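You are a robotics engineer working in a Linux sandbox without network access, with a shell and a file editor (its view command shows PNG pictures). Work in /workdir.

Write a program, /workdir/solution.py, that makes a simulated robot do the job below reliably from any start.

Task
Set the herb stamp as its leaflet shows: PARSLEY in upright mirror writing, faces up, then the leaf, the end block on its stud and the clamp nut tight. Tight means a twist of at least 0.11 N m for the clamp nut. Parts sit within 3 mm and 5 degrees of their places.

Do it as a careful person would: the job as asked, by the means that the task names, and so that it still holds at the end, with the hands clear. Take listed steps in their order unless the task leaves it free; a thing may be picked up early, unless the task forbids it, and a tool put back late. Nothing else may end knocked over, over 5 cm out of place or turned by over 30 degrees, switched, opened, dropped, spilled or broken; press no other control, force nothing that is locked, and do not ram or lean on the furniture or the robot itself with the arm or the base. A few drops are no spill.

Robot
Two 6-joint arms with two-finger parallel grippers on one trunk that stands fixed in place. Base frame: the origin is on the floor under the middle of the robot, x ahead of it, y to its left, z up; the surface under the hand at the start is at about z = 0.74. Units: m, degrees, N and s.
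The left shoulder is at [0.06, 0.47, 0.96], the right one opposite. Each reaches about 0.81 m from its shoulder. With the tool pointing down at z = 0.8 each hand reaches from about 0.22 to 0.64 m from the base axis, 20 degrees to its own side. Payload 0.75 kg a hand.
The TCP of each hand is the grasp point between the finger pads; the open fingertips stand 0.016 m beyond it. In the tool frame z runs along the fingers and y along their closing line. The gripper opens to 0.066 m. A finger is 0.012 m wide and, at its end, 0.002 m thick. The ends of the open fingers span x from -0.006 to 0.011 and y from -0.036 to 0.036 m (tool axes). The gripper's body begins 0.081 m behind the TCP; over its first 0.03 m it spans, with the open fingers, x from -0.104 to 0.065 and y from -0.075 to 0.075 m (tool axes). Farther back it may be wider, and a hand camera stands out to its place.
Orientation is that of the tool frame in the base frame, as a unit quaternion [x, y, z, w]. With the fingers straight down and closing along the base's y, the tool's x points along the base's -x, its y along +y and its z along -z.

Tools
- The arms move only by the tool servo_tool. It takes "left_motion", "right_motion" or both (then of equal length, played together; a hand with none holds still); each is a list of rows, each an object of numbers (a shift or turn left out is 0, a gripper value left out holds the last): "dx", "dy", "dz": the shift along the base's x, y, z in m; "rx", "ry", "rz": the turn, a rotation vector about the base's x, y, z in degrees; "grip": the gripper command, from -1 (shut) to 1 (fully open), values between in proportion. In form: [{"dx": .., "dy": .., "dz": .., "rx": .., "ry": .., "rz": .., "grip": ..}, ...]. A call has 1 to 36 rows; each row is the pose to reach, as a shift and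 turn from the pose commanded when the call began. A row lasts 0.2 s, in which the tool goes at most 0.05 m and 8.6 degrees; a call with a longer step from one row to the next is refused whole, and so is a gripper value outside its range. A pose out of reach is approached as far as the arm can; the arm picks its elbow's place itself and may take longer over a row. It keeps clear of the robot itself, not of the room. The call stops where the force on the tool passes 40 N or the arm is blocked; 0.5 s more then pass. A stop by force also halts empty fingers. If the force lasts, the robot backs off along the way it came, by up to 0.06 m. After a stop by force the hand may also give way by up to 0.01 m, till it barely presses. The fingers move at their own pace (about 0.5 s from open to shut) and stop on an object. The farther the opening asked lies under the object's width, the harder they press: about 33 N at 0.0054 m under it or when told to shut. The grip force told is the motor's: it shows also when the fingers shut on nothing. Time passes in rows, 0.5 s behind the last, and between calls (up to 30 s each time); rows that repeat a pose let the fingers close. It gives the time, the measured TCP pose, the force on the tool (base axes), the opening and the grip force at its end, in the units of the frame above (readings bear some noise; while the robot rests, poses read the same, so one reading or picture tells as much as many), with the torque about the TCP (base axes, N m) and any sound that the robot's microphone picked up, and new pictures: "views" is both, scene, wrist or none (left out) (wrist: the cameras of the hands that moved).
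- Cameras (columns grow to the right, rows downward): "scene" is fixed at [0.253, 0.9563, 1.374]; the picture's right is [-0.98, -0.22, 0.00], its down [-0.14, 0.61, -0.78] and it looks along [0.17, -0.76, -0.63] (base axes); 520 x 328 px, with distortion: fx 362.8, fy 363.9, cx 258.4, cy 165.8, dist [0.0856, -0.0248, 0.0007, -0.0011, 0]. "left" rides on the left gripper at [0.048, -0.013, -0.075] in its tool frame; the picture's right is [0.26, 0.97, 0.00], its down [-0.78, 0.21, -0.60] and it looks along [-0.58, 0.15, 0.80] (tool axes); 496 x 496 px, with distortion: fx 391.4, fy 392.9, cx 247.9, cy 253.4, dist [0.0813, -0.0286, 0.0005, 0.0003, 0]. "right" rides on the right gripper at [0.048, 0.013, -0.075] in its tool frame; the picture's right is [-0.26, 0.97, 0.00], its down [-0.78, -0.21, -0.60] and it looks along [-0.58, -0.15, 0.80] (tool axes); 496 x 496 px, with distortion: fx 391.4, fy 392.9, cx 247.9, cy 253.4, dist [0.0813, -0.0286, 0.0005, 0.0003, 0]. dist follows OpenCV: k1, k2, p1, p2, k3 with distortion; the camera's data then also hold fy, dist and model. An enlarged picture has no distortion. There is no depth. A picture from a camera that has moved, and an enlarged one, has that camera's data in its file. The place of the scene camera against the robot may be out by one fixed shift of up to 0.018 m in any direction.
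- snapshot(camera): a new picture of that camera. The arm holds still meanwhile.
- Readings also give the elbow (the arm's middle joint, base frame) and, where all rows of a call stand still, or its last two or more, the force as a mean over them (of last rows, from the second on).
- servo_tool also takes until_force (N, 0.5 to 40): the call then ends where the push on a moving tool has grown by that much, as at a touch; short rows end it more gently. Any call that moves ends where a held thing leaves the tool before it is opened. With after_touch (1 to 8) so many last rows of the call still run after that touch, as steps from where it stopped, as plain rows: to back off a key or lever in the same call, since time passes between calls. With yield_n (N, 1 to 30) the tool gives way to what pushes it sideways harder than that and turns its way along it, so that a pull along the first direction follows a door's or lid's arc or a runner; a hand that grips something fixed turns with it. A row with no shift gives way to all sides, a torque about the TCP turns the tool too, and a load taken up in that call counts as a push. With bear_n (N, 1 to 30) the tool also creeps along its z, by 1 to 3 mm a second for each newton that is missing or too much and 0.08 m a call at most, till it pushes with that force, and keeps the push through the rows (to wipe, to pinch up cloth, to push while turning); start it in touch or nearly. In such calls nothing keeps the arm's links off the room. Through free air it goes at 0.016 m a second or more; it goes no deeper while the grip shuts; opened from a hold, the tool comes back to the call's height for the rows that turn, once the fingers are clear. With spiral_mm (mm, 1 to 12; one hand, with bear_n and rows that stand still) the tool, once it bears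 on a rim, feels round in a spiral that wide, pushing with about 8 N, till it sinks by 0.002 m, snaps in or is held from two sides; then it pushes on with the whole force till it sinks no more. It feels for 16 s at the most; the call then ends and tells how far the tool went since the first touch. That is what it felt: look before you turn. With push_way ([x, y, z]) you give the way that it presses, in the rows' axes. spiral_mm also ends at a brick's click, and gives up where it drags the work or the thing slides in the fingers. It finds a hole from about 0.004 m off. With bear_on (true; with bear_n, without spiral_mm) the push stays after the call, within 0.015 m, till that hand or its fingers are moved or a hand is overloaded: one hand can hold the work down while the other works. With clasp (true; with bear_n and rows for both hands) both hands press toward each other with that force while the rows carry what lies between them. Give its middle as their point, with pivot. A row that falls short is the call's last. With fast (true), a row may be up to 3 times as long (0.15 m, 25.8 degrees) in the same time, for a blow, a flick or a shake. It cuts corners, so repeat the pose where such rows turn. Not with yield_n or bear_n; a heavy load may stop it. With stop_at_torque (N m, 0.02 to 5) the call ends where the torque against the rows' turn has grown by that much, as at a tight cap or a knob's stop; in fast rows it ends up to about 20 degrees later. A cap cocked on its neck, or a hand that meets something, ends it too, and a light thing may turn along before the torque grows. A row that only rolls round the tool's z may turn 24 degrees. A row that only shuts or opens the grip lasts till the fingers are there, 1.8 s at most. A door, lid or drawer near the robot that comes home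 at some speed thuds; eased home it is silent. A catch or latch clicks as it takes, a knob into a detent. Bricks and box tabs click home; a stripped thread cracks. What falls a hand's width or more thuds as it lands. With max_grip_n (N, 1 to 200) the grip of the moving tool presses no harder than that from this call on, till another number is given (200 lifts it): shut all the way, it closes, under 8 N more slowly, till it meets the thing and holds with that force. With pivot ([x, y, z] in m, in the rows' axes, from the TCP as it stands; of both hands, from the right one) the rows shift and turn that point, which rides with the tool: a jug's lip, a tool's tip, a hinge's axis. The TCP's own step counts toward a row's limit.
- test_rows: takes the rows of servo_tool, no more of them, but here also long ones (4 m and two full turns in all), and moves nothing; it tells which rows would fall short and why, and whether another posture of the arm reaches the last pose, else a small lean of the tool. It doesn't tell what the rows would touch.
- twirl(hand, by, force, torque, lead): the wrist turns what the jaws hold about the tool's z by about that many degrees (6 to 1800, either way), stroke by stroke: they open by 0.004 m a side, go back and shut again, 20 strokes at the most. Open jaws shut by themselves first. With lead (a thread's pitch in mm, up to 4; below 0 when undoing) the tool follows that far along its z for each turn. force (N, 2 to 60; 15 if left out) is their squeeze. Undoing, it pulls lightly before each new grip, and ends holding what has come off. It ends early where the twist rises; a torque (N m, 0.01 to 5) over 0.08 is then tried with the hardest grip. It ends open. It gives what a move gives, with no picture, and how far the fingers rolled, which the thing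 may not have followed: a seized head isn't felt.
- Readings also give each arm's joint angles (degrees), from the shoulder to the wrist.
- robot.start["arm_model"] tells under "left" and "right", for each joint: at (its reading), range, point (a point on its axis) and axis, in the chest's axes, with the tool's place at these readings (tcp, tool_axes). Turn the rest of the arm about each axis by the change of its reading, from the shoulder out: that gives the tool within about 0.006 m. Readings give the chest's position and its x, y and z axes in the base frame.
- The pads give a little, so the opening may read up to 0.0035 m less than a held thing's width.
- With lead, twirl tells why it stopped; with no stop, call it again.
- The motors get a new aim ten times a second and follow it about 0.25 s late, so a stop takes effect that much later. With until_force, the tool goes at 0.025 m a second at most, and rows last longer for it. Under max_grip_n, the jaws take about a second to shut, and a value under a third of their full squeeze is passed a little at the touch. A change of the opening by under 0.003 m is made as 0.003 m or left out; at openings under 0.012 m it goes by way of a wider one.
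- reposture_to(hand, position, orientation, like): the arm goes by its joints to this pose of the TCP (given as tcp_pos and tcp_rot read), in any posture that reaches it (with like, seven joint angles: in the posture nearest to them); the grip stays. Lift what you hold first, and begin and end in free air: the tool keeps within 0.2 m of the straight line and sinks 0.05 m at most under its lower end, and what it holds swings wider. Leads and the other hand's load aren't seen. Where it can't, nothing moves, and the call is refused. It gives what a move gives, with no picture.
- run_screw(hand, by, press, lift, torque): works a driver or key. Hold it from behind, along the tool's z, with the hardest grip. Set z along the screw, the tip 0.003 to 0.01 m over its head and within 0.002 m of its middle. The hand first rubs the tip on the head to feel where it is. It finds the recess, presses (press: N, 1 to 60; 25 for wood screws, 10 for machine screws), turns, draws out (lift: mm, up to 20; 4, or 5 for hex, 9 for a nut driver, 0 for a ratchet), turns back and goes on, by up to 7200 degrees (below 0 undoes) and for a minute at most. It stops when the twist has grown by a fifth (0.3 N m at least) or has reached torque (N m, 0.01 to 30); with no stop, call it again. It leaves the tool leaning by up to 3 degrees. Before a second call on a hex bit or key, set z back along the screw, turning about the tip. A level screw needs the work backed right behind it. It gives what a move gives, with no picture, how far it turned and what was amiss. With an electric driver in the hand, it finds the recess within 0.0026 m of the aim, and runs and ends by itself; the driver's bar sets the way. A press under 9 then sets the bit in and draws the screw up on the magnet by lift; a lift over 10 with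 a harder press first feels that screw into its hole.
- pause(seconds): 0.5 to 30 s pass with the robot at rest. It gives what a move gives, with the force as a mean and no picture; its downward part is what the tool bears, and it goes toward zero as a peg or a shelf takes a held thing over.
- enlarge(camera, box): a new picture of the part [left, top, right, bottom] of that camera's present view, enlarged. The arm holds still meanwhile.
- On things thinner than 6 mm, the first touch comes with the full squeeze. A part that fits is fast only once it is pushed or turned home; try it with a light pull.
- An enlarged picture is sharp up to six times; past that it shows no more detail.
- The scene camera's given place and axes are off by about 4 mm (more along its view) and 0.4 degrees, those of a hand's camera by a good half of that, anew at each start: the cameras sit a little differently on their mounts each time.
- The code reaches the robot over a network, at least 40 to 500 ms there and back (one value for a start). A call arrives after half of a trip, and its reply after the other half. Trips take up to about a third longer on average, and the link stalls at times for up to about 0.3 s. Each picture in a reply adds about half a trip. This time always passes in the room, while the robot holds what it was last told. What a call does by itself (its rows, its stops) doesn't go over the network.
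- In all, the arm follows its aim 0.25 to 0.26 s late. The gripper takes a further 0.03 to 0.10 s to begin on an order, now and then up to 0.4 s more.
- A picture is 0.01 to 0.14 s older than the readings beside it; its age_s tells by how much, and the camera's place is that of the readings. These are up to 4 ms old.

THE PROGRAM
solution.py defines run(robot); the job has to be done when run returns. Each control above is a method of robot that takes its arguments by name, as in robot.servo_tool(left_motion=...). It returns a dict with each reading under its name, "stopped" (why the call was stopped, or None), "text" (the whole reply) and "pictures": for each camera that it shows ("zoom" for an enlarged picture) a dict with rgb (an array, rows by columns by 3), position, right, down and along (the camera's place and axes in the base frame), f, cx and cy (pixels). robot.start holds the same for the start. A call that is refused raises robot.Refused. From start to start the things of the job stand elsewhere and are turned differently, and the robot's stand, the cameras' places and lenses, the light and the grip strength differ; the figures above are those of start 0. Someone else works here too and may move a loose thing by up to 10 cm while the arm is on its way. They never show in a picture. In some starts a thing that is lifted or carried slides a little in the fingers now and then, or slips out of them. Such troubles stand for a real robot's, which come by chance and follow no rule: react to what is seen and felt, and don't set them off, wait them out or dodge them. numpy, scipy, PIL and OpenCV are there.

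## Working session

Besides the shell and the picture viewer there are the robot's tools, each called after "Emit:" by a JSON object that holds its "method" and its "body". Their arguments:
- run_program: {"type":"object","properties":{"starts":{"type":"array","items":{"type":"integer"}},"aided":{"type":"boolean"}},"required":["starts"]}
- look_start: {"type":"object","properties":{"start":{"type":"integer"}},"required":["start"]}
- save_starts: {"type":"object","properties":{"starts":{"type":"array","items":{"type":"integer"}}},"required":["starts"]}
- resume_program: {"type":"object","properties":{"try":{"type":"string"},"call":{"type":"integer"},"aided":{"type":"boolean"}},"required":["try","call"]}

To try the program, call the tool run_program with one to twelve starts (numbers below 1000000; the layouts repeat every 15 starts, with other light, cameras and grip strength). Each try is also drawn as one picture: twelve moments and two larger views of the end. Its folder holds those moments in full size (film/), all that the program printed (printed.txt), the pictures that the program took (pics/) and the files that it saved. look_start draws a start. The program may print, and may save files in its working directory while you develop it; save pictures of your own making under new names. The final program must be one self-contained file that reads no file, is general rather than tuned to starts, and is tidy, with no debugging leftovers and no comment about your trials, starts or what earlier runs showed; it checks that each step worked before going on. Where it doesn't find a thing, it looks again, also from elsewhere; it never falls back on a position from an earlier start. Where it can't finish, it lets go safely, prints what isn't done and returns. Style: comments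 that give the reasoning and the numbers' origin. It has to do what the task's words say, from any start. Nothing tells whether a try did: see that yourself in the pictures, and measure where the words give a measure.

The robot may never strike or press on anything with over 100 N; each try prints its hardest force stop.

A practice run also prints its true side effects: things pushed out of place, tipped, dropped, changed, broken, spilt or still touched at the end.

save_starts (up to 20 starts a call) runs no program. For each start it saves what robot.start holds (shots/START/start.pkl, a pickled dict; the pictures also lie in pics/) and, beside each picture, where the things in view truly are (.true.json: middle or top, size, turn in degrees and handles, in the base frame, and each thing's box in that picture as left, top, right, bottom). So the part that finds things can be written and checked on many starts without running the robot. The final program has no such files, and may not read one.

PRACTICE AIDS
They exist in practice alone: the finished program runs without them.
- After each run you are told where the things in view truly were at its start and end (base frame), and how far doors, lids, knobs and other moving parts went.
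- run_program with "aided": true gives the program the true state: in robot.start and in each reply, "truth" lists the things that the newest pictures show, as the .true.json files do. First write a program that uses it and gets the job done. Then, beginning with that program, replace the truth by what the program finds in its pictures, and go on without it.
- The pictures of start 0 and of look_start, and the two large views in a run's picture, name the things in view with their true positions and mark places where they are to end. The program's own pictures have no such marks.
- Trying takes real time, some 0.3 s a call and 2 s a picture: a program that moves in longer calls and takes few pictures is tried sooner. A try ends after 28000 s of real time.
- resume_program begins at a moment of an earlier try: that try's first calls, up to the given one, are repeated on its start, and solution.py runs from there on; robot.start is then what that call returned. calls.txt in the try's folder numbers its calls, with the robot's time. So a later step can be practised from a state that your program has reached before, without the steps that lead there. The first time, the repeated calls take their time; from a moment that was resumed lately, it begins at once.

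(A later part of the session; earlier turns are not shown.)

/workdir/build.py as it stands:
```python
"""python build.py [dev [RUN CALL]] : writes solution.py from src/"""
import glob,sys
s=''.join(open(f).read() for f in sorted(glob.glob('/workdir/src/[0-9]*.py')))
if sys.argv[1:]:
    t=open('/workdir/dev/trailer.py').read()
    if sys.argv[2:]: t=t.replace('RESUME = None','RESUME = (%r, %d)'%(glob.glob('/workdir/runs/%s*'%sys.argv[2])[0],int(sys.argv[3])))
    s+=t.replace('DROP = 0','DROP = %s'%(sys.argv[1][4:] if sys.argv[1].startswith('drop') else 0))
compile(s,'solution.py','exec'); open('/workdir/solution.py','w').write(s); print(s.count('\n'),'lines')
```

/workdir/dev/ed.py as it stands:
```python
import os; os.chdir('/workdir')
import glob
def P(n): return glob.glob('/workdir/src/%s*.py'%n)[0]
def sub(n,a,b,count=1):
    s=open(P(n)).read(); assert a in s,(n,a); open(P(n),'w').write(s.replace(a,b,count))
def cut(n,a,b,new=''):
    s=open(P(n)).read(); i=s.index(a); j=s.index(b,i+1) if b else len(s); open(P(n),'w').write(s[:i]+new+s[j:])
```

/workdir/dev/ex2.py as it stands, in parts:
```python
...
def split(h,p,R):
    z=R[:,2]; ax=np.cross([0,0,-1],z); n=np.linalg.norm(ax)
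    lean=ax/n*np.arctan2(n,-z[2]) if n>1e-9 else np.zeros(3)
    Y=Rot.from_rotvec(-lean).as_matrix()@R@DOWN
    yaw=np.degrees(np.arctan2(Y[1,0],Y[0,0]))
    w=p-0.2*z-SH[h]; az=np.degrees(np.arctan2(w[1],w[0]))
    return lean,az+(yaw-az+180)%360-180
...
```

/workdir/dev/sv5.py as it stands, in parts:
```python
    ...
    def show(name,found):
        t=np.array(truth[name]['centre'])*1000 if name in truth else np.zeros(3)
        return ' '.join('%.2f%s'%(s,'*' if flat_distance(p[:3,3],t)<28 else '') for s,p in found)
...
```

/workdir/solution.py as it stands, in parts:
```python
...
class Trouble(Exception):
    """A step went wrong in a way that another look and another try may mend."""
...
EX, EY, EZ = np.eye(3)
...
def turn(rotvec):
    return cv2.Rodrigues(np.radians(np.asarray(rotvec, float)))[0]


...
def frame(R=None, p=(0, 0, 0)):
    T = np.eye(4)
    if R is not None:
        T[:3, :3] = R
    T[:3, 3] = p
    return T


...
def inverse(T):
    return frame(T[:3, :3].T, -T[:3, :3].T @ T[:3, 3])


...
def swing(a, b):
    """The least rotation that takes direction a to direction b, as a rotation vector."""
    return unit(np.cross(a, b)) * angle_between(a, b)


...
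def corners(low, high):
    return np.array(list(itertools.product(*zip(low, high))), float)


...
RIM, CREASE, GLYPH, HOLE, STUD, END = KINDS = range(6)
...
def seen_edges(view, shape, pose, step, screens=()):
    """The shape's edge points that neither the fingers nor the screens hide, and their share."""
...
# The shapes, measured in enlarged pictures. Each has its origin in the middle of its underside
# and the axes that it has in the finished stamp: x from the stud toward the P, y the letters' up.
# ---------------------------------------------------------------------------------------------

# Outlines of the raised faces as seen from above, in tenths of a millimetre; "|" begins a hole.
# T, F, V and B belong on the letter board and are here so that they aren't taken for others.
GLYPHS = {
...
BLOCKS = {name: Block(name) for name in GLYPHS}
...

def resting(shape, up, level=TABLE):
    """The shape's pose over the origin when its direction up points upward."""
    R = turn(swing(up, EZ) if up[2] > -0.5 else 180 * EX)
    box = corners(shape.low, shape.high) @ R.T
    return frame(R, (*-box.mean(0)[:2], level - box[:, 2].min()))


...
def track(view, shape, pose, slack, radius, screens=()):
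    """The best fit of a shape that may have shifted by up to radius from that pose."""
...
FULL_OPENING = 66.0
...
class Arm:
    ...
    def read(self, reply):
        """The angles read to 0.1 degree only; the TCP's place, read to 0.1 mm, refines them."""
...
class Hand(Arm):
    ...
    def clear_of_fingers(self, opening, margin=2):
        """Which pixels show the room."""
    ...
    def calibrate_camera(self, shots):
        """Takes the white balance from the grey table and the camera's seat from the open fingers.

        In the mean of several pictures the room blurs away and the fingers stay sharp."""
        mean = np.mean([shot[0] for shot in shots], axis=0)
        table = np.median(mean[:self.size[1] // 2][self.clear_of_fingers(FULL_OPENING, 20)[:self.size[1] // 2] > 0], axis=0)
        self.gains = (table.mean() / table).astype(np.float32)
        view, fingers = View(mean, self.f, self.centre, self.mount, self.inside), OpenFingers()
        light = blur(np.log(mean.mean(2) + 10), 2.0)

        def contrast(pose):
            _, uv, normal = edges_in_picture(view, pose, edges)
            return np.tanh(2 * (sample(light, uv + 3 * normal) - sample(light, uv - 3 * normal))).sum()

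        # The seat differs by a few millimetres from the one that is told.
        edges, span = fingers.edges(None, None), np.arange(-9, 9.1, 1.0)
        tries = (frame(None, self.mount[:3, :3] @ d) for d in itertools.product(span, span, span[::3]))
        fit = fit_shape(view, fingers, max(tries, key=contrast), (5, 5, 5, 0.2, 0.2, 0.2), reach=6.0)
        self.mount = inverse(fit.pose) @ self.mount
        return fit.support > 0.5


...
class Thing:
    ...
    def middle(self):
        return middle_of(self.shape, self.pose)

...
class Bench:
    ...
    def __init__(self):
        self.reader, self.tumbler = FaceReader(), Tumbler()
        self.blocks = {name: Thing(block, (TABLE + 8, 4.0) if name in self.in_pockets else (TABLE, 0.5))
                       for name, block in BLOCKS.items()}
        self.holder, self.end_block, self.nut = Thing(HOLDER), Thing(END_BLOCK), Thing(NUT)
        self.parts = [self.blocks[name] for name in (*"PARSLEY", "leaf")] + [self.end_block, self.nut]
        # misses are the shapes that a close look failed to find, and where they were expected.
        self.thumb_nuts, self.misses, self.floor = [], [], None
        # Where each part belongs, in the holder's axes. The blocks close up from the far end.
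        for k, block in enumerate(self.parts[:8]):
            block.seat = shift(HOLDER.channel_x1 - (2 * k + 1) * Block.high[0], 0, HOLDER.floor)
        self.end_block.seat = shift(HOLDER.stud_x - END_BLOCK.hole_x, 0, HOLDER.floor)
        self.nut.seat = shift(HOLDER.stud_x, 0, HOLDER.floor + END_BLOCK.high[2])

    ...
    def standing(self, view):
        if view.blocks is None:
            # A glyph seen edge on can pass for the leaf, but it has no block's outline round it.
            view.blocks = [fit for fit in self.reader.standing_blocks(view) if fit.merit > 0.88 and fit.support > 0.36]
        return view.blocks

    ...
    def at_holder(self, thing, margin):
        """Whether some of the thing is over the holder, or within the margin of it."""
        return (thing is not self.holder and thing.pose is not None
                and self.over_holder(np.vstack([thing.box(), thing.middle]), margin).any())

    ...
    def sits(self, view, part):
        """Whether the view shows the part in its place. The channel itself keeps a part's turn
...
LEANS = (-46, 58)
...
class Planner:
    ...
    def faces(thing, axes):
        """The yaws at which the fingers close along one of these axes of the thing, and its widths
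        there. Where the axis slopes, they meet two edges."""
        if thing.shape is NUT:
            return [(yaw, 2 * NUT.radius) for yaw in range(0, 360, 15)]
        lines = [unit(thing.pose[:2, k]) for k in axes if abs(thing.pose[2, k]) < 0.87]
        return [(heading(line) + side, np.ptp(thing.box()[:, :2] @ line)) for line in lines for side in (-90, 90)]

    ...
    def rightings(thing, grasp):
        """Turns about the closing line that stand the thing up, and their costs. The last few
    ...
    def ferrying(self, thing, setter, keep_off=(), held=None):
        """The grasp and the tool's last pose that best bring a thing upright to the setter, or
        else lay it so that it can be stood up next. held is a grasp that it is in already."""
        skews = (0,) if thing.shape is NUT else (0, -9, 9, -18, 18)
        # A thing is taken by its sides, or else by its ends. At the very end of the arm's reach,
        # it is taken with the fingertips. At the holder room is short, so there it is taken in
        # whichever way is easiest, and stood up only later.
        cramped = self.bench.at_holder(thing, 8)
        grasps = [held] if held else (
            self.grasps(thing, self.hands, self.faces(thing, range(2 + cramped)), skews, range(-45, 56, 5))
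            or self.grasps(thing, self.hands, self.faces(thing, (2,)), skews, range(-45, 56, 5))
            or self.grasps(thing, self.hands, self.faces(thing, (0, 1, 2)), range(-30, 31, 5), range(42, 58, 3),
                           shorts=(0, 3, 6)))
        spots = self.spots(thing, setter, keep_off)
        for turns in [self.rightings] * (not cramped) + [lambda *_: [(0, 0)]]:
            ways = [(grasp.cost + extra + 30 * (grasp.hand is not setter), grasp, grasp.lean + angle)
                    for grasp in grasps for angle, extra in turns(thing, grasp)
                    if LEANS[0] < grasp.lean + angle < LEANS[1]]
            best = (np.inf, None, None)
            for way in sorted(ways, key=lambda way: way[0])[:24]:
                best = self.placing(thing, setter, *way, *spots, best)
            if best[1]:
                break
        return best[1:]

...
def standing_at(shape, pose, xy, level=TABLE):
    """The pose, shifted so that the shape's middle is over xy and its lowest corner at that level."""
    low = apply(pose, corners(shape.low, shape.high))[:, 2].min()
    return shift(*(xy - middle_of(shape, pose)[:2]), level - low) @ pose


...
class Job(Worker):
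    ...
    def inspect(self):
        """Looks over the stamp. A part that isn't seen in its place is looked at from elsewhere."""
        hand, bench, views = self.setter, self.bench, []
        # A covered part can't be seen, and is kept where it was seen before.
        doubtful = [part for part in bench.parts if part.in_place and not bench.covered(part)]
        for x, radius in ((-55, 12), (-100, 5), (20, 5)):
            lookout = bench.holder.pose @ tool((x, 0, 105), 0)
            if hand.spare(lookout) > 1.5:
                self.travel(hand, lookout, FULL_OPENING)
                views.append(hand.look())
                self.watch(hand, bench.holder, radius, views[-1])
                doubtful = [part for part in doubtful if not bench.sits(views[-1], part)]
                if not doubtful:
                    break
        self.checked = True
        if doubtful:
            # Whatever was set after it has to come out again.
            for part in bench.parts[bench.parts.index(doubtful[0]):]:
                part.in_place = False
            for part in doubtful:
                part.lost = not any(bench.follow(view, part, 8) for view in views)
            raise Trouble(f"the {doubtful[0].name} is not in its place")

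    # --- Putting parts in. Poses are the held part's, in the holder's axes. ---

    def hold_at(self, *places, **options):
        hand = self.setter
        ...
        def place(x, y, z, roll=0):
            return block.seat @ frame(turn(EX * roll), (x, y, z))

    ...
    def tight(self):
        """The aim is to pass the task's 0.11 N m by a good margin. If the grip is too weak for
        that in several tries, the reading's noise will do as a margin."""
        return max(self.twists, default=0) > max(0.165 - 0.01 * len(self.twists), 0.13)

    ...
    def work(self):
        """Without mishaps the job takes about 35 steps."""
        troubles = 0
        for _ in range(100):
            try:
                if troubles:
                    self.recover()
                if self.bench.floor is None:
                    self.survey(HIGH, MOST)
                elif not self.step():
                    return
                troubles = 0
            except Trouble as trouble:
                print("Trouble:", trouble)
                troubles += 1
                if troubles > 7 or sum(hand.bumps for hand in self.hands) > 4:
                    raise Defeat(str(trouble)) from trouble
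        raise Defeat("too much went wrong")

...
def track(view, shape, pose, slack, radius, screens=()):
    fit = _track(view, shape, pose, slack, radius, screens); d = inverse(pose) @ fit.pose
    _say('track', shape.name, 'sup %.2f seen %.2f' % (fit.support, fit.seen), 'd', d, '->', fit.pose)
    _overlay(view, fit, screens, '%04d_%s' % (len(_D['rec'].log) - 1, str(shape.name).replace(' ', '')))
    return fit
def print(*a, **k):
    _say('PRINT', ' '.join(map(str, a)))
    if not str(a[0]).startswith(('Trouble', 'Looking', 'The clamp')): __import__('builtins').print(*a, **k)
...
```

View /workdir/tmp/m.png

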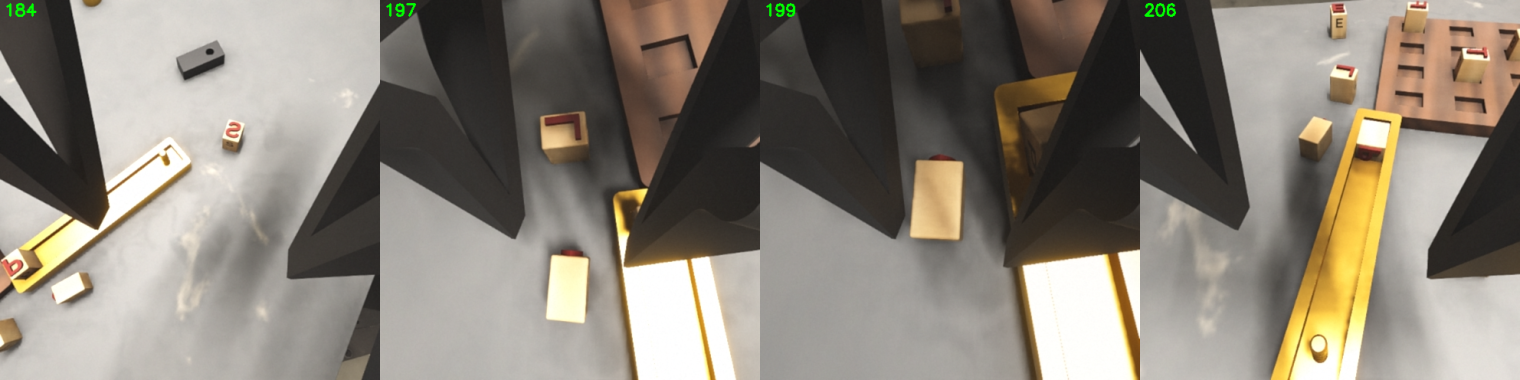

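```bash
cd /workdir/dev && cat > _e.py <<'EOF'
from ed import *
sub('80','cramped = self.bench.at_holder(thing, 8)','cramped = self.bench.at_holder(thing, 20)')
sub('90','''            raise Trouble(f"the {doubtful[0].name} is not in its place")
''','''            raise Trouble(f"the {doubtful[0].name} is not in its place")
        # An end block that has slipped out over its stud may have fallen right into its place.
        if bench.blocks["leaf"].in_place and not bench.end_block.in_place and bench.at_holder(bench.end_block, 0):
            bench.end_block.in_place = any(bench.sits(view, bench.end_block) for view in views)
''')
sub('90','for _ in range(100):','for _ in range(150):')
EOF
python _e.py; cd ..; python build.py; sed -n 1,200p solution.py
```

```text
2487 lines
import itertools

import cv2
import numpy as np
from scipy.ndimage import maximum_filter
from scipy.spatial.transform import Rotation


class Trouble(Exception):
    """A step went wrong in a way that another look and another try may mend."""


class Defeat(Exception):
    """The job can't be finished."""


# ---------------------------------------------------------------------------------------------
# Geometry. Lengths are in millimetres and angles in degrees; poses are 4 x 4 matrices.
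# ---------------------------------------------------------------------------------------------

EX, EY, EZ = np.eye(3)
TABLE = 740.0


def unit(v):
    return v / np.maximum(np.linalg.norm(v, axis=-1, keepdims=True), 1e-12)


def turn(rotvec):
    return cv2.Rodrigues(np.radians(np.asarray(rotvec, float)))[0]


def rotvec_of(R):
    return Rotation.from_matrix(R).as_rotvec(degrees=True)


def frame(R=None, p=(0, 0, 0)):
    T = np.eye(4)
    if R is not None:
        T[:3, :3] = R
    T[:3, 3] = p
    return T


def shift(x=0.0, y=0.0, z=0.0):
    return frame(None, (x, y, z))


def inverse(T):
    return frame(T[:3, :3].T, -T[:3, :3].T @ T[:3, 3])


def apply(T, points):
    return np.asarray(points, float) @ T[:3, :3].T + T[:3, 3]


def wrap(angle):
    return (angle + 180.0) % 360.0 - 180.0


def heading(v):
    return np.degrees(np.arctan2(v[1], v[0]))


def angle_between(a, b):
    return np.degrees(np.arccos(np.clip(unit(a) @ unit(b), -1, 1)))


def swing(a, b):
    """The least rotation that takes direction a to direction b, as a rotation vector."""
    return unit(np.cross(a, b)) * angle_between(a, b)


def flat_distance(a, b):
    return float(np.hypot(a[0] - b[0], a[1] - b[1]))


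def corners(low, high):
    return np.array(list(itertools.product(*zip(low, high))), float)


def within_box(points, low, high):
    return ((low < points) & (points < high)).all(1)


def behind_box(points, eye, low, high):
    """Which points the box hides from the eye (all in the box's own axes)."""
    way = eye - points
    way = np.where(np.abs(way) < 1e-9, 1e-9, way)
    a, b = (np.asarray(low) - points) / way, (np.asarray(high) - points) / way
    enter, leave = np.minimum(a, b).max(1), np.maximum(a, b).min(1)
    return leave > np.maximum(enter, 0)


# ---------------------------------------------------------------------------------------------
# Pictures
# ---------------------------------------------------------------------------------------------

def blur(image, sigma):
    return cv2.GaussianBlur(image, (0, 0), sigma)


def disc(radius):
    return cv2.getStructuringElement(cv2.MORPH_ELLIPSE, (2 * int(radius) + 1,) * 2)


def ramp(x, zero, one):
    return np.clip((x - zero) / (one - zero), 0, 1).astype(np.float32)


def sample(image, uv):
    """The image's values at the places uv, of any shape (..., 2); zero outside it."""
    flat = np.asarray(uv, np.float32).reshape(-1, 2)
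    count = len(flat)
    grid = np.resize(flat, (count // 1024 + 1, 1024, 2))
    values = cv2.remap(image, grid, None, cv2.INTER_LINEAR).reshape(-1, *image.shape[2:])
    return values[:count].reshape(np.shape(uv)[:-1] + image.shape[2:])


def blobs(mask):
    """Each connected patch of the mask, as an array of its pixels (column, row)."""
    count, labels, stats, _ = cv2.connectedComponentsWithStats(mask.astype(np.uint8))
    for k in range(1, count):
        x, y, w, h = stats[k, :4]
        yield np.argwhere(labels[y:y + h, x:x + w] == k)[:, ::-1] + (x, y)


class View:
    """A white-balanced pinhole picture, its camera's pose, and where it shows the room."""

    def __init__(self, rgb, f, centre, pose, clear):
        self.rgb, self.f, self.centre, self.pose, self.clear = rgb, f, np.array(centre), pose, clear
        self.eye = pose[:3, 3]
        self.maps, self.blocks = {}, None

    def project(self, points):
        local = (np.asarray(points) - self.eye) @ self.pose[:3, :3]
        return self.f * local[..., :2] / np.maximum(local[..., 2:], 1.0) + self.centre

    def ray(self, uv):
        uv = (np.asarray(uv, float) - self.centre) / self.f
        return unit(np.concatenate([uv, np.ones_like(uv[..., :1])], -1) @ self.pose[:3, :3].T)

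    def on_level(self, uv, z):
        """Where the rays through uv meet the height z."""
        way = self.ray(uv)
        return self.eye + way * (z - self.eye[2]) / np.minimum(way[..., 2:], -0.05)

    def scale_at(self, point):
        """Pixels per millimetre."""
        return self.f / np.linalg.norm(point - self.eye)

    def shows(self, points):
        return sample(self.clear, self.project(points)) > 0.99

    def patch(self, point, radius, scale):
        """The view turned toward the point and cut to that radius, at so many pixels per mm."""
        axes = turn(swing(self.pose[:3, 2], point - self.eye)) @ self.pose[:3, :3]
        half = int(radius * scale)
        patch = View(None, scale * np.linalg.norm(point - self.eye), (half, half),
                     frame(axes, self.eye), None)
        lens = [np.array([[v.f, 0, v.centre[0]], [0, v.f, v.centre[1]], [0, 0, 1]])
                for v in (self, patch)]
        warp = lens[0] @ self.pose[:3, :3].T @ axes @ np.linalg.inv(lens[1])
        shrink = self.scale_at(point) / scale
        source = blur(self.rgb, 0.4 * shrink) if shrink > 1.5 else self.rgb
        size, flags = (2 * half + 1,) * 2, cv2.INTER_LINEAR | cv2.WARP_INVERSE_MAP
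        patch.rgb = cv2.warpPerspective(source, warp, size, flags=flags,
                                        borderMode=cv2.BORDER_REPLICATE)
        patch.clear = cv2.warpPerspective(self.clear, warp, size, flags=flags)
        return patch

    def map(self, stuff):
        """How much each pixel looks like "red", "wood", "brass" or "steel", from 0 to 1."""
        if not self.maps:
            r, g, b = np.log(blur(self.rgb, 0.7) + 10).transpose(2, 0, 1)
            self.maps = {"r-g": r - g, "g-b": g - b, "light": (r + g + b) / 3}
        if stuff not in self.maps:
            self.maps[stuff] = STUFFS[stuff](self.maps["r-g"], self.maps["g-b"], self.maps["light"])
        return self.maps[stuff]


def bleached(light):
    """Wood and brass that face a lamp lose their colour as they near white."""
    return np.maximum(light - 5.3, 0)


# Of the logarithms of red over green, green over blue, and brightness. The blocks' wood is
# yellower than the letter board's, and paler than brass.
STUFFS = {
    "red": lambda rg, gb, light: ramp(rg - 0.7 * np.maximum(gb, 0), 0.15, 0.5),
    "wood": lambda rg, gb, light: (ramp(rg + gb + 2.2 * bleached(light), 0.12, 0.3)
                                   * ramp(gb - rg, -0.08, -0.02) * ramp(gb - rg, 0.45, 0.28)),
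    "brass": lambda rg, gb, light: ramp(gb + 2.5 * bleached(light), 0.15, 0.6),
    "steel": lambda rg, gb, light: ramp(np.abs(rg) + np.abs(gb), 0.25, 0.1) * ramp(light, 5.4, 5.0),
}


# ---------------------------------------------------------------------------------------------
# Fitting a shape's edges to a picture
```

```bash
cd /workdir; sed -n 75,171p src/30_fit.py; sed -n 1,170p src/45_find.py; cat src/65_calibrate.py
```

```text
def edges_in_picture(view, pose, edges):
    """Places in the room, places in the picture, and outward unit normals in the picture."""
    points = apply(pose, edges[:, :3])
    uv = view.project(points)
    along = view.project(points + 0.1 * edges[:, 3:6] @ pose[:3, :3].T) - uv
    outward = view.project(points + 0.1 * edges[:, 6:9] @ pose[:3, :3].T) - uv
    normal = unit(along[:, ::-1] * (1, -1))
    normal *= np.where((normal * outward).sum(1) < 0, -1, 1)[:, None]
    return points, uv, normal


def screened(view, points, screens, margin=0.4):
    """Which points lie behind one of the screens, each a shape and its pose."""
    hidden = np.zeros(len(points), bool)
    for shape, pose in screens:
        back = inverse(pose)
        hidden |= behind_box(apply(back, points), apply(back, view.eye), shape.low - margin, shape.high + margin)
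    return hidden


def seen_edges(view, shape, pose, step, screens=()):
    """The shape's edge points that neither the fingers nor the screens hide, and their share."""
    edges = shape.edges(apply(inverse(pose), view.eye), step)
    points = apply(pose, edges[:, :3])
    # Little shows of the holder's end behind a block, and that is easily taken for the block's edge.
    seen = view.shows(points) & ~screened(view, points, screens, np.where(edges[:, 9:] == END, 2.5, 0.4))
    return edges[seen], float(seen.mean())


def find_steps(view, uv, normal, kind, reach):
    """Along each normal, the offset in pixels to the likeliest colour step, and its clearness."""
    offsets = np.arange(-np.ceil(reach) - 1.5, np.ceil(reach) + 1.51, 0.5)
    spots = uv[:, None] + offsets[:, None] * normal[:, None]
    beside = normal[:, None, ::-1] * (1, -1)
    profile = sum(sample(view.rgb, spots + k * beside) for k in (-1.5, 0, 1.5)) / 3
    change = (profile[:, 4:] - profile[:, :-4]) / (profile.mean((1, 2))[:, None, None] + 20)
    offsets = offsets[2:-2]
    strength = np.linalg.norm(change @ CHANNELS, axis=2)
    strength[kind == GLYPH] = np.maximum(change[kind == GLYPH, :, 1], 0)
    strength[kind == HOLE] = np.maximum(change[kind == HOLE].mean(2), 0)
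    strength *= sample(view.clear, spots[:, 2:-2]) > 0.5
    left, mid, right = strength[:, :-2], strength[:, 1:-1], strength[:, 2:]
    merit = (mid >= left) * (mid > right) * mid / (mid + 0.25)
    best = np.argmax(merit * np.exp(-0.7 * (offsets[1:-1] / reach) ** 2), axis=1)
    left, mid, right, merit = (v[np.arange(len(uv)), best] for v in (left, mid, right, merit))
    nudge = 0.25 * (left - right) / np.minimum(left - 2 * mid + right, -1e-6)
    return offsets[1:-1][best] + np.clip(nudge, -0.3, 0.3), ramp(mid, 0.02, 0.15) * (merit > 0)


class Fit:
    """A shape's pose in one picture. support is the share of its seen edges that were found.
    evidence tells for each kind of edge whether it is there (above 0), absent or out of sight (0).
    A search adds its merit, from 0 to 1."""

    def __init__(self, shape, pose, support=0.0, seen=0.0, evidence=(0,) * len(KINDS)):
        self.shape, self.pose, self.support, self.seen = shape, pose, support, seen
        self.evidence, self.merit = evidence, 0.0

    @property
    def borne_out(self):
        """A block's outline doesn't tell its glyph, nor do the holder's sides a shift along them."""
        telling = self.evidence[GLYPH] + self.evidence[END] + self.evidence[STUD]
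        return self.support > self.shape.least_support and self.seen > 0.06 and telling > -0.02


def fit_shape(view, shape, pose, slack, prior=None, reach=5.0, screens=()):
    """Moves the pose till the shape's edges lie on the picture's.

    slack is how far the pose may stray from the prior, as standard deviations along and about
    the base axes (6 numbers), or as a whole covariance matrix."""
    prior = pose if prior is None else prior
    slack = np.asarray(slack, float)
    stiffness = np.linalg.inv(slack if slack.ndim == 2 else np.diag(slack ** 2))
    step = max(shape.step, 3.0 / view.scale_at(pose[:3, 3]))
    for reach in (reach, reach, 0.6 * reach + 0.8, 0.3 * reach + 1.4, 2.0, 2.0):
        edges, seen = seen_edges(view, shape, pose, step, screens)
        if len(edges) < 12:
            return Fit(shape, pose)
        points, uv, normal = edges_in_picture(view, pose, edges)
        offset, clearness = find_steps(view, uv, normal, edges[:, 9], reach)
        # How each point's offset changes as the shape shifts and turns about its own origin.
        push = np.stack([((view.project(points + 0.1 * e) - uv) * normal).sum(1) * 10
                         for e in (EX, EY, EZ)], 1)
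        slope = np.hstack([push, np.radians(np.cross(points - pose[:3, 3], push))])
        stray = np.r_[pose[:3, 3] - prior[:3, 3], rotvec_of(pose[:3, :3] @ prior[:3, :3].T)]
        # Neighbouring points share their errors, so each counts as if it were a pixel uncertain.
        worth = np.where(edges[:, 9] == CREASE, shape.crease_trust, 1.0)
        move = np.zeros(6)
        for width in (reach, 0.6 * reach, 0.4 * reach):
            weight = worth * clearness / (1 + ((offset - slope @ move) / width) ** 2) ** 2
            move = np.linalg.solve(slope.T @ (slope * weight[:, None]) + stiffness,
                                   slope.T @ (weight * offset) - stiffness @ stray)
        pose = frame(turn(move[3:]) @ pose[:3, :3], pose[:3, 3] + move[:3])
    hit = clearness * np.exp(-0.5 * ((offset - slope @ move) / 0.9) ** 2)
    hits = [hit[edges[:, 9] == k] - BARS[k] for k in KINDS]
    evidence = [found.sum() / (len(found) + 2) * (len(found) > 3) for found in hits]
    return Fit(shape, pose, np.average(hit, weights=worth), seen, evidence)


# ---------------------------------------------------------------------------------------------
# Finding things in pictures
# ---------------------------------------------------------------------------------------------

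class Grid:
    """A level raster over the table: columns run along x, rows along y."""

    def __init__(self, low, high, scale):
        self.low, self.scale = np.array(low[:2], float), scale
        self.xy = np.dstack(np.meshgrid(*(np.arange(a, b + 1e-6, 1 / scale)
                                          for a, b in zip(low[:2], high[:2]))))

    def points(self, z):
        return np.dstack([self.xy, np.full(self.xy.shape[:2], z)])

    def cells(self, points):
        return (np.asarray(points)[..., :2] - self.low) * self.scale

    def lay(self, view, image, z):
        """The view's image, laid on the level z."""
        shrink = view.scale_at(self.points(z).mean((0, 1))) / self.scale
        return sample(blur(image, 0.4 * shrink) if shrink > 1.5 else image, view.project(self.points(z)))


def around(point, radius, scale):
    return Grid(np.asarray(point[:2]) - radius, np.asarray(point[:2]) + radius, scale)


def paint(image, cells, value):
    cv2.fillConvexPoly(image, cv2.convexHull(np.round(cells).astype(np.int32)), float(value))


def correlation(a, b):
    a, b = a - a.mean(), b - b.mean()
    return float(a @ b / (np.linalg.norm(a) * np.linalg.norm(b) + 1e-6))


def face_likeness(view, block, pose, screens=()):
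    """How well the red in the picture matches the block's glyph, from -1 to 1."""
    grid = Grid((-8, -10.5), (8, 10.5), 3.0)
    spots = grid.points(block.body).reshape(-1, 3)
    red = np.maximum(block.behind_face(spots, apply(inverse(pose), view.eye)), block.raised(spots[:, :2]))
    red = blur(red.reshape(grid.xy.shape[:2]), 3.0 * max(1.0 / view.scale_at(pose[:3, 3]), 0.2)).ravel()
    points = apply(pose, spots)
    shown = view.shows(points) & ~screened(view, points, screens, 1.0)
    if shown.mean() < (0.25 if screens else 0.6):
        return 0.0
    return correlation(red[shown], sample(view.map("r-g"), view.project(points[shown])))


class FaceReader:
    """Tells which glyph a red patch is, by trying each in every turn."""
    scale, radius, play = 1.5, 14, 2

    def __init__(self):
        self.tries = list(itertools.product(BLOCKS.values(), range(0, 360, 10)))
        spots = around((0, 0), self.radius, self.scale).xy
        turned = [spots @ turn(EZ * yaw)[:2, :2] for _, yaw in self.tries]
        self.glyphs = np.array([blur(block.raised(xy), 0.8) for (block, _), xy in zip(self.tries, turned)])
        self.tops = np.array([(np.abs(xy) < (8.5, 11.5)).all(2).ravel() for xy in turned], np.float32)

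    def guesses(self, view, point):
        """The likeliest blocks and poses, for a glyph whose flanks' middle is about at point."""
        grid = around(point, self.radius + self.play, self.scale)
        windows = np.lib.stride_tricks.sliding_window_view(
            grid.lay(view, view.map("r-g"), point[2]), self.glyphs.shape[1:])
        flat = windows.reshape(-1, self.tops.shape[1])
        # Seen aslant, the red flanks widen the strokes.
        slant = (view.eye - point)[1::-1] / (view.eye[2] - point[2]) * Block.relief / 2 * self.scale
        glyphs = np.max([np.roll(self.glyphs, np.round(k * slant).astype(int), (1, 2))
                         for k in (-1, 0, 1)], 0).reshape(len(self.tries), -1)
        area = self.tops.sum(1, keepdims=True)
        glyphs = unit(self.tops * (glyphs - (glyphs * self.tops).sum(1, keepdims=True) / area))
        spread = self.tops @ flat.T ** 2 - (self.tops @ flat.T) ** 2 / area
        scores = glyphs @ flat.T / np.sqrt(np.maximum(spread, 0) + 0.1)
        taken = []
        for k in np.argsort(-scores.max(1)):
            block, yaw = self.tries[k]
            if scores[k].max() < max(0.5, scores.max() - 0.12) or len(taken) == 3:
                return
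            if not any(block is b and abs(wrap(yaw - y)) < 45 for b, y in taken):
                taken.append((block, yaw))
                row, column = np.unravel_index(scores[k].argmax(), windows.shape[:2])
                x, y = point[:2] + np.array([column, row]) / self.scale - self.play
                yield block, frame(turn(EZ * yaw), (x, y, point[2] - Block.body - Block.relief / 2))

    def standing_blocks(self, view):
        """Fits of the blocks that stand face up in the view."""
        found = []
        for pixels in blobs(view.map("red") * view.clear > 0.35):
            point = view.on_level(pixels.mean(0), TABLE + 30)
            size = np.ptp(view.on_level(pixels, TABLE + 30), axis=0)[:2]
            if not 9 < size.max() < 34 or view.eye[2] - point[2] < 0.5 * np.linalg.norm(view.eye - point):
                continue
            # The middle of a glyph's convex hull is close to the middle of its block.
            hull = cv2.moments(cv2.convexHull(pixels.astype(np.float32)))
            if hull["m00"] < 20:
                continue
            point = view.on_level(np.array([hull["m10"], hull["m01"]]) / hull["m00"], TABLE + 30)
            fits = []
            for block, pose in self.guesses(view, point):
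                patch = view.patch(point - 12 * EZ, 34, np.clip(1.5 * view.scale_at(point), 2, 4))
                fits.append(fit_shape(patch, block, pose, (10, 10, 8, 3, 3, 10), reach=4.0))
                fits[-1].merit = face_likeness(view, block, fits[-1].pose)
            found += sorted(fits, key=lambda fit: -fit.merit)[:1]
        return found


def edge_field(rgb):
    """The picture's edges, as cosine and sine of twice their direction, at most 1 strong."""
    colour = np.log(blur(rgb, 0.8) + 20) @ CHANNELS
    dx, dy = (cv2.Sobel(colour, -1, *d) / 4 for d in ((1, 0), (0, 1)))
    field = np.dstack([(dx * dx - dy * dy).sum(2), (2 * dx * dy).sum(2)])
    return field / ((dx * dx + dy * dy).sum(2, keepdims=True) + 0.07 ** 2)


def shown_on(view, grid, z):
    """Where the view shows the level z, and steeply enough to be of use."""
    way = unit(view.eye - grid.points(z))
    return cv2.erode(grid.lay(view, view.clear, z), disc(2)) * ramp(way[..., 2], 0.45, 0.6)


def search(view, shape, rest, near, radius, count):
    """The poses (rest, turned and shifted) near a point where the view best shows the top face."""
    edges = shape.edges(apply(inverse(rest), 1e4 * EZ), 0.5)
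    points, outward = apply(rest, edges[:, :3]), edges[:, 6:9] @ rest[:3, :3].T
    z = np.median(points[:, 2])
    level = (np.abs(points[:, 2] - z) < 1) & (edges[:, 9] != HOLE)
    points, outward = points[level] * (1, 1, 0), outward[level]
    reach = np.linalg.norm(points, axis=1).max()
    rough = around(near, radius + reach + 8, 0.2)
    shown = rough.xy[shown_on(view, rough, z) > 0.3]
    if len(shown) < 20:
        return []
    grid = Grid(shown.min(0) - 15, shown.max(0) + 15, 0.7 if reach < 50 else 0.4)
    # The top has its outline's edges, is of the right stuff, and is plain within.
    field = edge_field(grid.lay(view, view.rgb, z))
    fill = 0.4 * (grid.lay(view, view.map(shape.stuff), z) - 1) - 0.4 * np.linalg.norm(field, axis=2)
    maps = cv2.split(np.dstack([field, fill + 0.15]) * shown_on(view, grid, z)[..., None])
    half, scores = int(reach * grid.scale) + 2, []
    yaws = np.arange(0, shape.symmetry, np.degrees(2.5 / grid.scale / reach))
    for yaw in yaws:
        cells = np.round((points @ turn(EZ * yaw).T)[:, :2] * grid.scale).astype(np.int32) + half
        angle = 2 * (np.arctan2(outward[:, 1], outward[:, 0]) + np.radians(yaw))
        cosine, sine, inside = np.zeros((3, 2 * half + 1, 2 * half + 1), np.float32)
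        np.add.at(cosine, (cells[:, 1], cells[:, 0]), np.cos(angle) / len(cells))
        np.add.at(sine, (cells[:, 1], cells[:, 0]), np.sin(angle) / len(cells))
        paint(inside, cells, 1)
        inside = cv2.erode(inside, disc(2))
        scores.append(sum(cv2.filter2D(image, -1, kernel, borderType=cv2.BORDER_CONSTANT)
                          for image, kernel in zip(maps, (cosine, sine, inside / inside.sum()))))
    best, turns, found = np.max(scores, 0), np.argmax(scores, 0), []
    best[np.linalg.norm(grid.xy - near[:2], axis=2) > radius] = 0
    while len(found) < count and best.max() > 0.2:
        cell = np.unravel_index(best.argmax(), best.shape)
        found.append(frame(turn(EZ * yaws[turns[cell]]), (*grid.xy[cell], 0)) @ rest)
        best[np.linalg.norm(grid.xy - grid.xy[cell], axis=2) < 6] = 0
    return found


class Tumbler:
    """Finds bare blocks that lie any way, by trying every turn at every place in all views at once."""
    scale, half, tile = 0.8, 17, 34

    def __init__(self):
        # A block at rest lies on a face or on an edge, so one of its axes is level.
        arc = np.radians(np.arange(0, 90, 11.25))
        ups = [np.roll((np.cos(angle), np.sin(angle), 0), k) for k in range(3) for angle in arc]


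class Calibration:
    """Finds what the joints' readings are off by, from blocks that were seen from several places.

    A block that has not moved must come out at one place, at its known height, in every view."""
    # The task gives 2 to 6 degrees for the hand; most of that is in the wrist's soft joints.
    spread = np.array([1.2, 1.0, 1.0, 3.0, 3.0, 1.5])

    def __init__(self, hands):
        self.hands, self.sightings, self.places = hands, [], {}

    def add(self, view, fit, landmark):
        top = apply(fit.pose, EZ * Block.body)
        self.sightings.append((view.hand, view.joints, apply(inverse(view.pose), top), landmark))

    def solve(self):
        landmarks = list(dict.fromkeys(sighting[3] for sighting in self.sightings))
        size = 12 + 3 * len(landmarks)
        for width in (30.0, 10.0, 4.0, 3.0, 3.0):
            places, slopes, sharpness = [], [], []
            for hand, joints, seen, _ in self.sightings:
                q = joints + hand.offsets
                camera = hand.forward(q) @ hand.mount
                places.append(apply(camera, seen))
                slopes.append(np.stack([apply(hand.forward(q + 0.01 * e) @ hand.mount, seen) - places[-1]
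                                        for e in np.eye(6)], 1) * 100)
                # A block's direction is known far better than its distance.
                way, far = unit(places[-1] - camera[:3, 3]), np.linalg.norm(seen)
                along = np.outer(way, way)
                sharpness.append((np.eye(3) - along) / (0.6 + 0.002 * far) + along / (0.6 + 0.02 * far))
            middles = {mark: np.median([p for p, s in zip(places, self.sightings) if s[3] == mark], axis=0)
                       for mark in landmarks} if width == 30.0 else middles
            normal, pull = np.zeros((size, size)), np.zeros(size)

            def count(rows, miss):
                weight = 1 / (1 + miss @ miss / width ** 2)
                normal[...] += weight * rows.T @ rows
                pull[...] -= weight * rows.T @ miss

            for (hand, _, _, mark), place, slope, sharp in zip(self.sightings, places, slopes, sharpness):
                rows, h, m = np.zeros((3, size)), 6 * self.hands.index(hand), 12 + 3 * landmarks.index(mark)
                rows[:, h:h + 6], rows[:, m:m + 3] = slope, -np.eye(3)
                count(sharp @ rows, sharp @ (place - middles[mark]))
            for k, mark in enumerate(landmarks):
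                level, doubt = mark.level
                count(np.eye(size)[None, 14 + 3 * k] / doubt, (middles[mark][2:] - level - Block.body) / doubt)
            prior = np.r_[1 / self.spread ** 2, 1 / self.spread ** 2, np.full(size - 12, 1e-6)]
            pull[:12] -= prior[:12] * np.r_[self.hands[0].offsets, self.hands[1].offsets]
            covariance = np.linalg.inv(normal + np.diag(prior))
            step = covariance @ pull
            for k, hand in enumerate(self.hands):
                hand.offsets = hand.offsets + step[6 * k:6 * k + 6]
                hand.offset_doubt = covariance[6 * k:6 * k + 6, 6 * k:6 * k + 6]
            middles = {mark: middles[mark] + step[12 + 3 * k:15 + 3 * k] for k, mark in enumerate(landmarks)}
        self.places = middles
```

```bash
cd /workdir/dev && cat > _e.py <<'EOF'
from ed import *
sub('10','import itertools\n','''"""Sets the herb stamp: PARSLEY and the leaf in the holder, the end block on its stud, the nut tight.

The arms read their poses some degrees wrong. So the table is first looked over with both hands'
cameras, and the joints' errors are worked out from blocks that are seen from several places.
Then the program goes round a loop (Job.step): from what it has seen it decides what is to be done
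next, does it, and looks whether it worked. The holder is drawn to where one arm can fill it. A part
that is out of that arm's reach, or lies on its side, is first brought upright to a free spot. Every
close approach is corrected by the hand's camera, and the last millimetres go by feel.
"""
import itertools
''')
sub('10','TABLE = 740.0\n','''# The table's height, as the task gives it. The calibration ties the arms' heights to it.
TABLE = 740.0
''')
sub('20','''# Of the logarithms of red over green, green over blue, and brightness. The blocks' wood is
# yellower than the letter board's, and paler than brass.
''','''# Of the logarithms of red over green, green over blue, and brightness, with bounds read off the
# hands' pictures. The blocks' wood is yellower than the letter board's, and paler than brass.
''')
sub('45','''    scale, radius, play = 1.5, 14, 2
''','''    # Pixels per millimetre, half a face's diagonal, and how far a patch's middle may be from the face's.
    scale, radius, play = 1.5, 14, 2
''')
sub('45','''            if not 9 < size.max() < 34 or''','''            # A glyph is 11 to 20 mm across. It can't be read from under 30 degrees above the table.
            if not 9 < size.max() < 34 or''')
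sub('45','''    scale, half, tile = 0.8, 17, 34
''','''    # Pixels per millimetre, the pixels that take in half a block's diagonal, and the side in
    # millimetres of a piece of table that is small enough to be seen from one direction.
    scale, half, tile = 0.8, 17, 34
''')
sub('45','''def resting(shape, up, level=TABLE):
    """The shape's pose over the origin when its direction up points upward."""
    R = turn(swing(up, EZ) if up[2] > -0.5 else 180 * EX)
    box = corners(shape.low, shape.high) @ R.T
    return frame(R, (*-box.mean(0)[:2], level - box[:, 2].min()))
''','''def resting(shape, up):
    """The shape's pose on the table, over the origin, when its direction up points upward."""
    R = turn(swing(up, EZ))
    box = corners(shape.low, shape.high) @ R.T
    return frame(R, (*-box.mean(0)[:2], TABLE - box[:, 2].min()))
''')
sub('60','''        self.mount = inverse(fit.pose) @ self.mount
        return fit.support > 0.5
''','''        self.mount = inverse(fit.pose) @ self.mount
''')
sub('70','''            # A glyph seen edge on can pass for the leaf, but it has no block's outline round it.
''','''            # A glyph matches its own picture by 0.9 or more, and another's by 0.86 at most. Seen
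            # edge on, it can pass for the leaf, but then it has no block's outline round it.
''')
sub('70','''        # Where each part belongs, in the holder's axes. The blocks close up from the far end.
''','''        # Where each part belongs, in the holder's axes. As on the leaflet, the P stands against
        # the end of the channel that is away from the stud, and the others close up behind it.
''')
sub('40','''# and the axes that it has in the finished stamp: x from the stud toward the P, y the letters' up.
# ---------------------------------------------------------------------------------------------
''','''# and the axes that it has in the finished stamp: x from the stud toward the P, y the letters' up.
# For the search, each tells what it is made of, after what turn it looks the same, how far apart
# its edges are sampled, how much its creases count, and what share of its edges has to be found.
# ---------------------------------------------------------------------------------------------
''')
EOF
python _e.py; cd ..; grep -n "resting(\|standing_at(" src/*.py | cut -c1-140; python build.py; python -m pyflakes solution.py 2>/dev/null | head; python - <<'EOF'
import ast,re,collections
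s=open('/workdir/solution.py').read(); t=ast.parse(s)
names=[n.name for n in ast.walk(t) if isinstance(n,(ast.FunctionDef,ast.ClassDef))]
names+= [x.id for n in t.body if isinstance(n,ast.Assign) for tt in n.targets for x in ast.walk(tt) if isinstance(x,ast.Name)]
attrs={x.attr for x in ast.walk(t) if isinstance(x,ast.Attribute) and isinstance(x.ctx,ast.Store)}
loads=collections.Counter([x.attr for x in ast.walk(t) if isinstance(x,ast.Attribute) and isinstance(x.ctx,ast.Load)]+[x.id for x in ast.walk(t) if isinstance(x,ast.Name) and isinstance(x.ctx,ast.Load)])
print('unused',[n for n in set(names)|attrs if not loads[n] and not n.startswith('__')])
for f in ast.walk(t):
    if isinstance(f,ast.FunctionDef):
        used={x.id for x in ast.walk(f) if isinstance(x,ast.Name) and isinstance(x.ctx,ast.Load)}
        u=[a.arg for a in f.args.args if a.arg not in used and a.arg!='self']+[x.id for x in ast.walk(f) if isinstance(x,ast.Name) and isinstance(x.ctx,ast.Store) and x.id not in used and x.id!='_']
        if u: print(f.name,u)
print('long',[(i+1,len(l)) for i,l in enumerate(s.split('\n')) if len(l)>120])
EOF
```

```text
src/45_find.py:243:def resting(shape, up):
src/70_bench.py:191:                 for pose in search(view, shape, resting(shape, up), near, radius, 2 if posture == LEANING else 5)]
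src/80_plan.py:233:            end = standing_at(thing.shape, leaning((0, 0, 0), yaw, lean) @ grasp.hold, cells[k])
src/80_plan.py:292:def standing_at(shape, pose, xy, level=TABLE):
src/90_job.py:173:        place = standing_at(thing.shape, planned @ hand.hold, middle_of(thing.shape, place)[:2])
2504 lines
unused ['run']
edges ['eye', 'step']
long [(1191, 124), (1600, 121), (1637, 121), (1865, 123), (1944, 127)]
```

```bash
cd /workdir; for n in 1191 1600 1637 1865 1944; do sed -n "$((n-1)),$((n+1))p" solution.py; echo --; done
```

```text
        mean = np.mean([shot[0] for shot in shots], axis=0)
        table = np.median(mean[:self.size[1] // 2][self.clear_of_fingers(FULL_OPENING, 20)[:self.size[1] // 2] > 0], axis=0)
        self.gains = (table.mean() / table).astype(np.float32)
--
        tilt = 1 if thing.plumb else 2
        fit = track(view, thing.model, thing.pose, (radius, radius, radius / 2, tilt, tilt, radius / 2), radius, screens)
        if fit.support > 0.5 and not (thing is self.holder and self.parts[0].in_place):
--
        for block in self.parts[7::-1]:
            if block.in_place and (seen_edges(view, block.shape, block.pose, 1.0, screens)[0][:, 9] == GLYPH).sum() > 35:
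                if (error := self.error(view, block, radius, screens)) is None:
--
        return any(LEANS[0] < grasp.lean + angle < LEANS[1] and grasp.cost < 250
                   for grasp in self.grasps(thing, self.hands, self.faces(thing, (0, 1)), leans=(-35, 45), heights=heights)
                   for angle, _ in self.rightings(thing, grasp))
--
        for part in loose:
            gaps = np.linalg.norm(swept[..., None, :] - np.vstack([part.box()[::2, :2], part.middle[:2]]), axis=-1).min((2, 3))
            blocking.append(gaps.min(1) < np.minimum(HOLDER.half_width + 10, gaps[:, 0] - 1))
--
```

```bash
cd /workdir/dev && cat > _e.py <<'EOF'
from ed import *
sub('60','''        table = np.median(mean[:self.size[1] // 2][self.clear_of_fingers(FULL_OPENING, 20)[:self.size[1] // 2] > 0], axis=0)
''','''        upper = slice(self.size[1] // 2)
        table = np.median(mean[upper][self.clear_of_fingers(FULL_OPENING, 20)[upper] > 0], axis=0)
''')
sub('70','''        fit = track(view, thing.model, thing.pose, (radius, radius, radius / 2, tilt, tilt, radius / 2), radius, screens)
''','''        slack = (radius, radius, radius / 2, tilt, tilt, radius / 2)
        fit = track(view, thing.model, thing.pose, slack, radius, screens)
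''')
sub('70','''        for block in self.parts[7::-1]:
            if block.in_place and (seen_edges(view, block.shape, block.pose, 1.0, screens)[0][:, 9] == GLYPH).sum() > 35:
''','''        for block in [block for block in self.parts[7::-1] if block.in_place]:
            # A glyph's outline is 50 to 110 mm long.
            if (seen_edges(view, block.shape, block.pose, 1.0, screens)[0][:, 9] == GLYPH).sum() > 35:
''')
sub('80','''        return any(LEANS[0] < grasp.lean + angle < LEANS[1] and grasp.cost < 250
                   for grasp in self.grasps(thing, self.hands, self.faces(thing, (0, 1)), leans=(-35, 45), heights=heights)
                   for angle, _ in self.rightings(thing, grasp))
''','''        grasps = self.grasps(thing, self.hands, self.faces(thing, (0, 1)), leans=(-35, 45), heights=heights)
        return any(LEANS[0] < grasp.lean + angle < LEANS[1] and grasp.cost < 250
                   for grasp in grasps for angle, _ in self.rightings(thing, grasp))
''')
sub('80','''            gaps = np.linalg.norm(swept[..., None, :] - np.vstack([part.box()[::2, :2], part.middle[:2]]), axis=-1).min((2, 3))
''','''            outline = np.vstack([part.box()[::2, :2], part.middle[:2]])
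            gaps = np.linalg.norm(swept[..., None, :] - outline, axis=-1).min((2, 3))
''')
sub('80','''def standing_at(shape, pose, xy, level=TABLE):
    """The pose, shifted so that the shape's middle is over xy and its lowest corner at that level."""''','''def standing_at(shape, pose, xy):
    """The pose, shifted so that the shape's middle is over xy and its lowest corner on the table."""''')
sub('80','level - low) @ pose','TABLE - low) @ pose')
EOF
python _e.py; cd ..; python build.py; python - <<'EOF'
import sys; sys.path.insert(0,'/workdir')
import solution as s, numpy as np
for n,b in s.BLOCKS.items():
    pts=np.array([a for a,_,_ in b.sides]); print(n, round(sum(np.linalg.norm(a-c) for a,c,_ in b.sides)), np.ptp(pts,axis=0)[:2], end='; ')
EOF
rm -rf __pycache__; cp -r src snap/src_056; python build.py dev
```

```text
2508 lines
P 77 [13.6 16.6]; A 78 [14.4 16.8]; R 93 [14.3 16.6]; S 88 [14.  16.7]; L 58 [12.4 16.6]; E 97 [13.6 16.6]; Y 62 [14.4 16.6]; leaf 48 [11.  19.4]; T 62 [14.2 16.6]; F 75 [12.2 16.6]; V 72 [14.4 16.6]; B 101 [14.3 16.6]; 2629 lines
```

```bash
cd /workdir/dev && cat > _e.py <<'EOF'
from ed import *
sub('70',"# A glyph's outline is 50 to 110 mm long.","# Of a glyph's outline, which is 48 to 97 mm long, a good part has to show.")
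EOF
python _e.py; cd ..; cp src/* snap/src_056/; python build.py dev
```

```text
2629 lines
```

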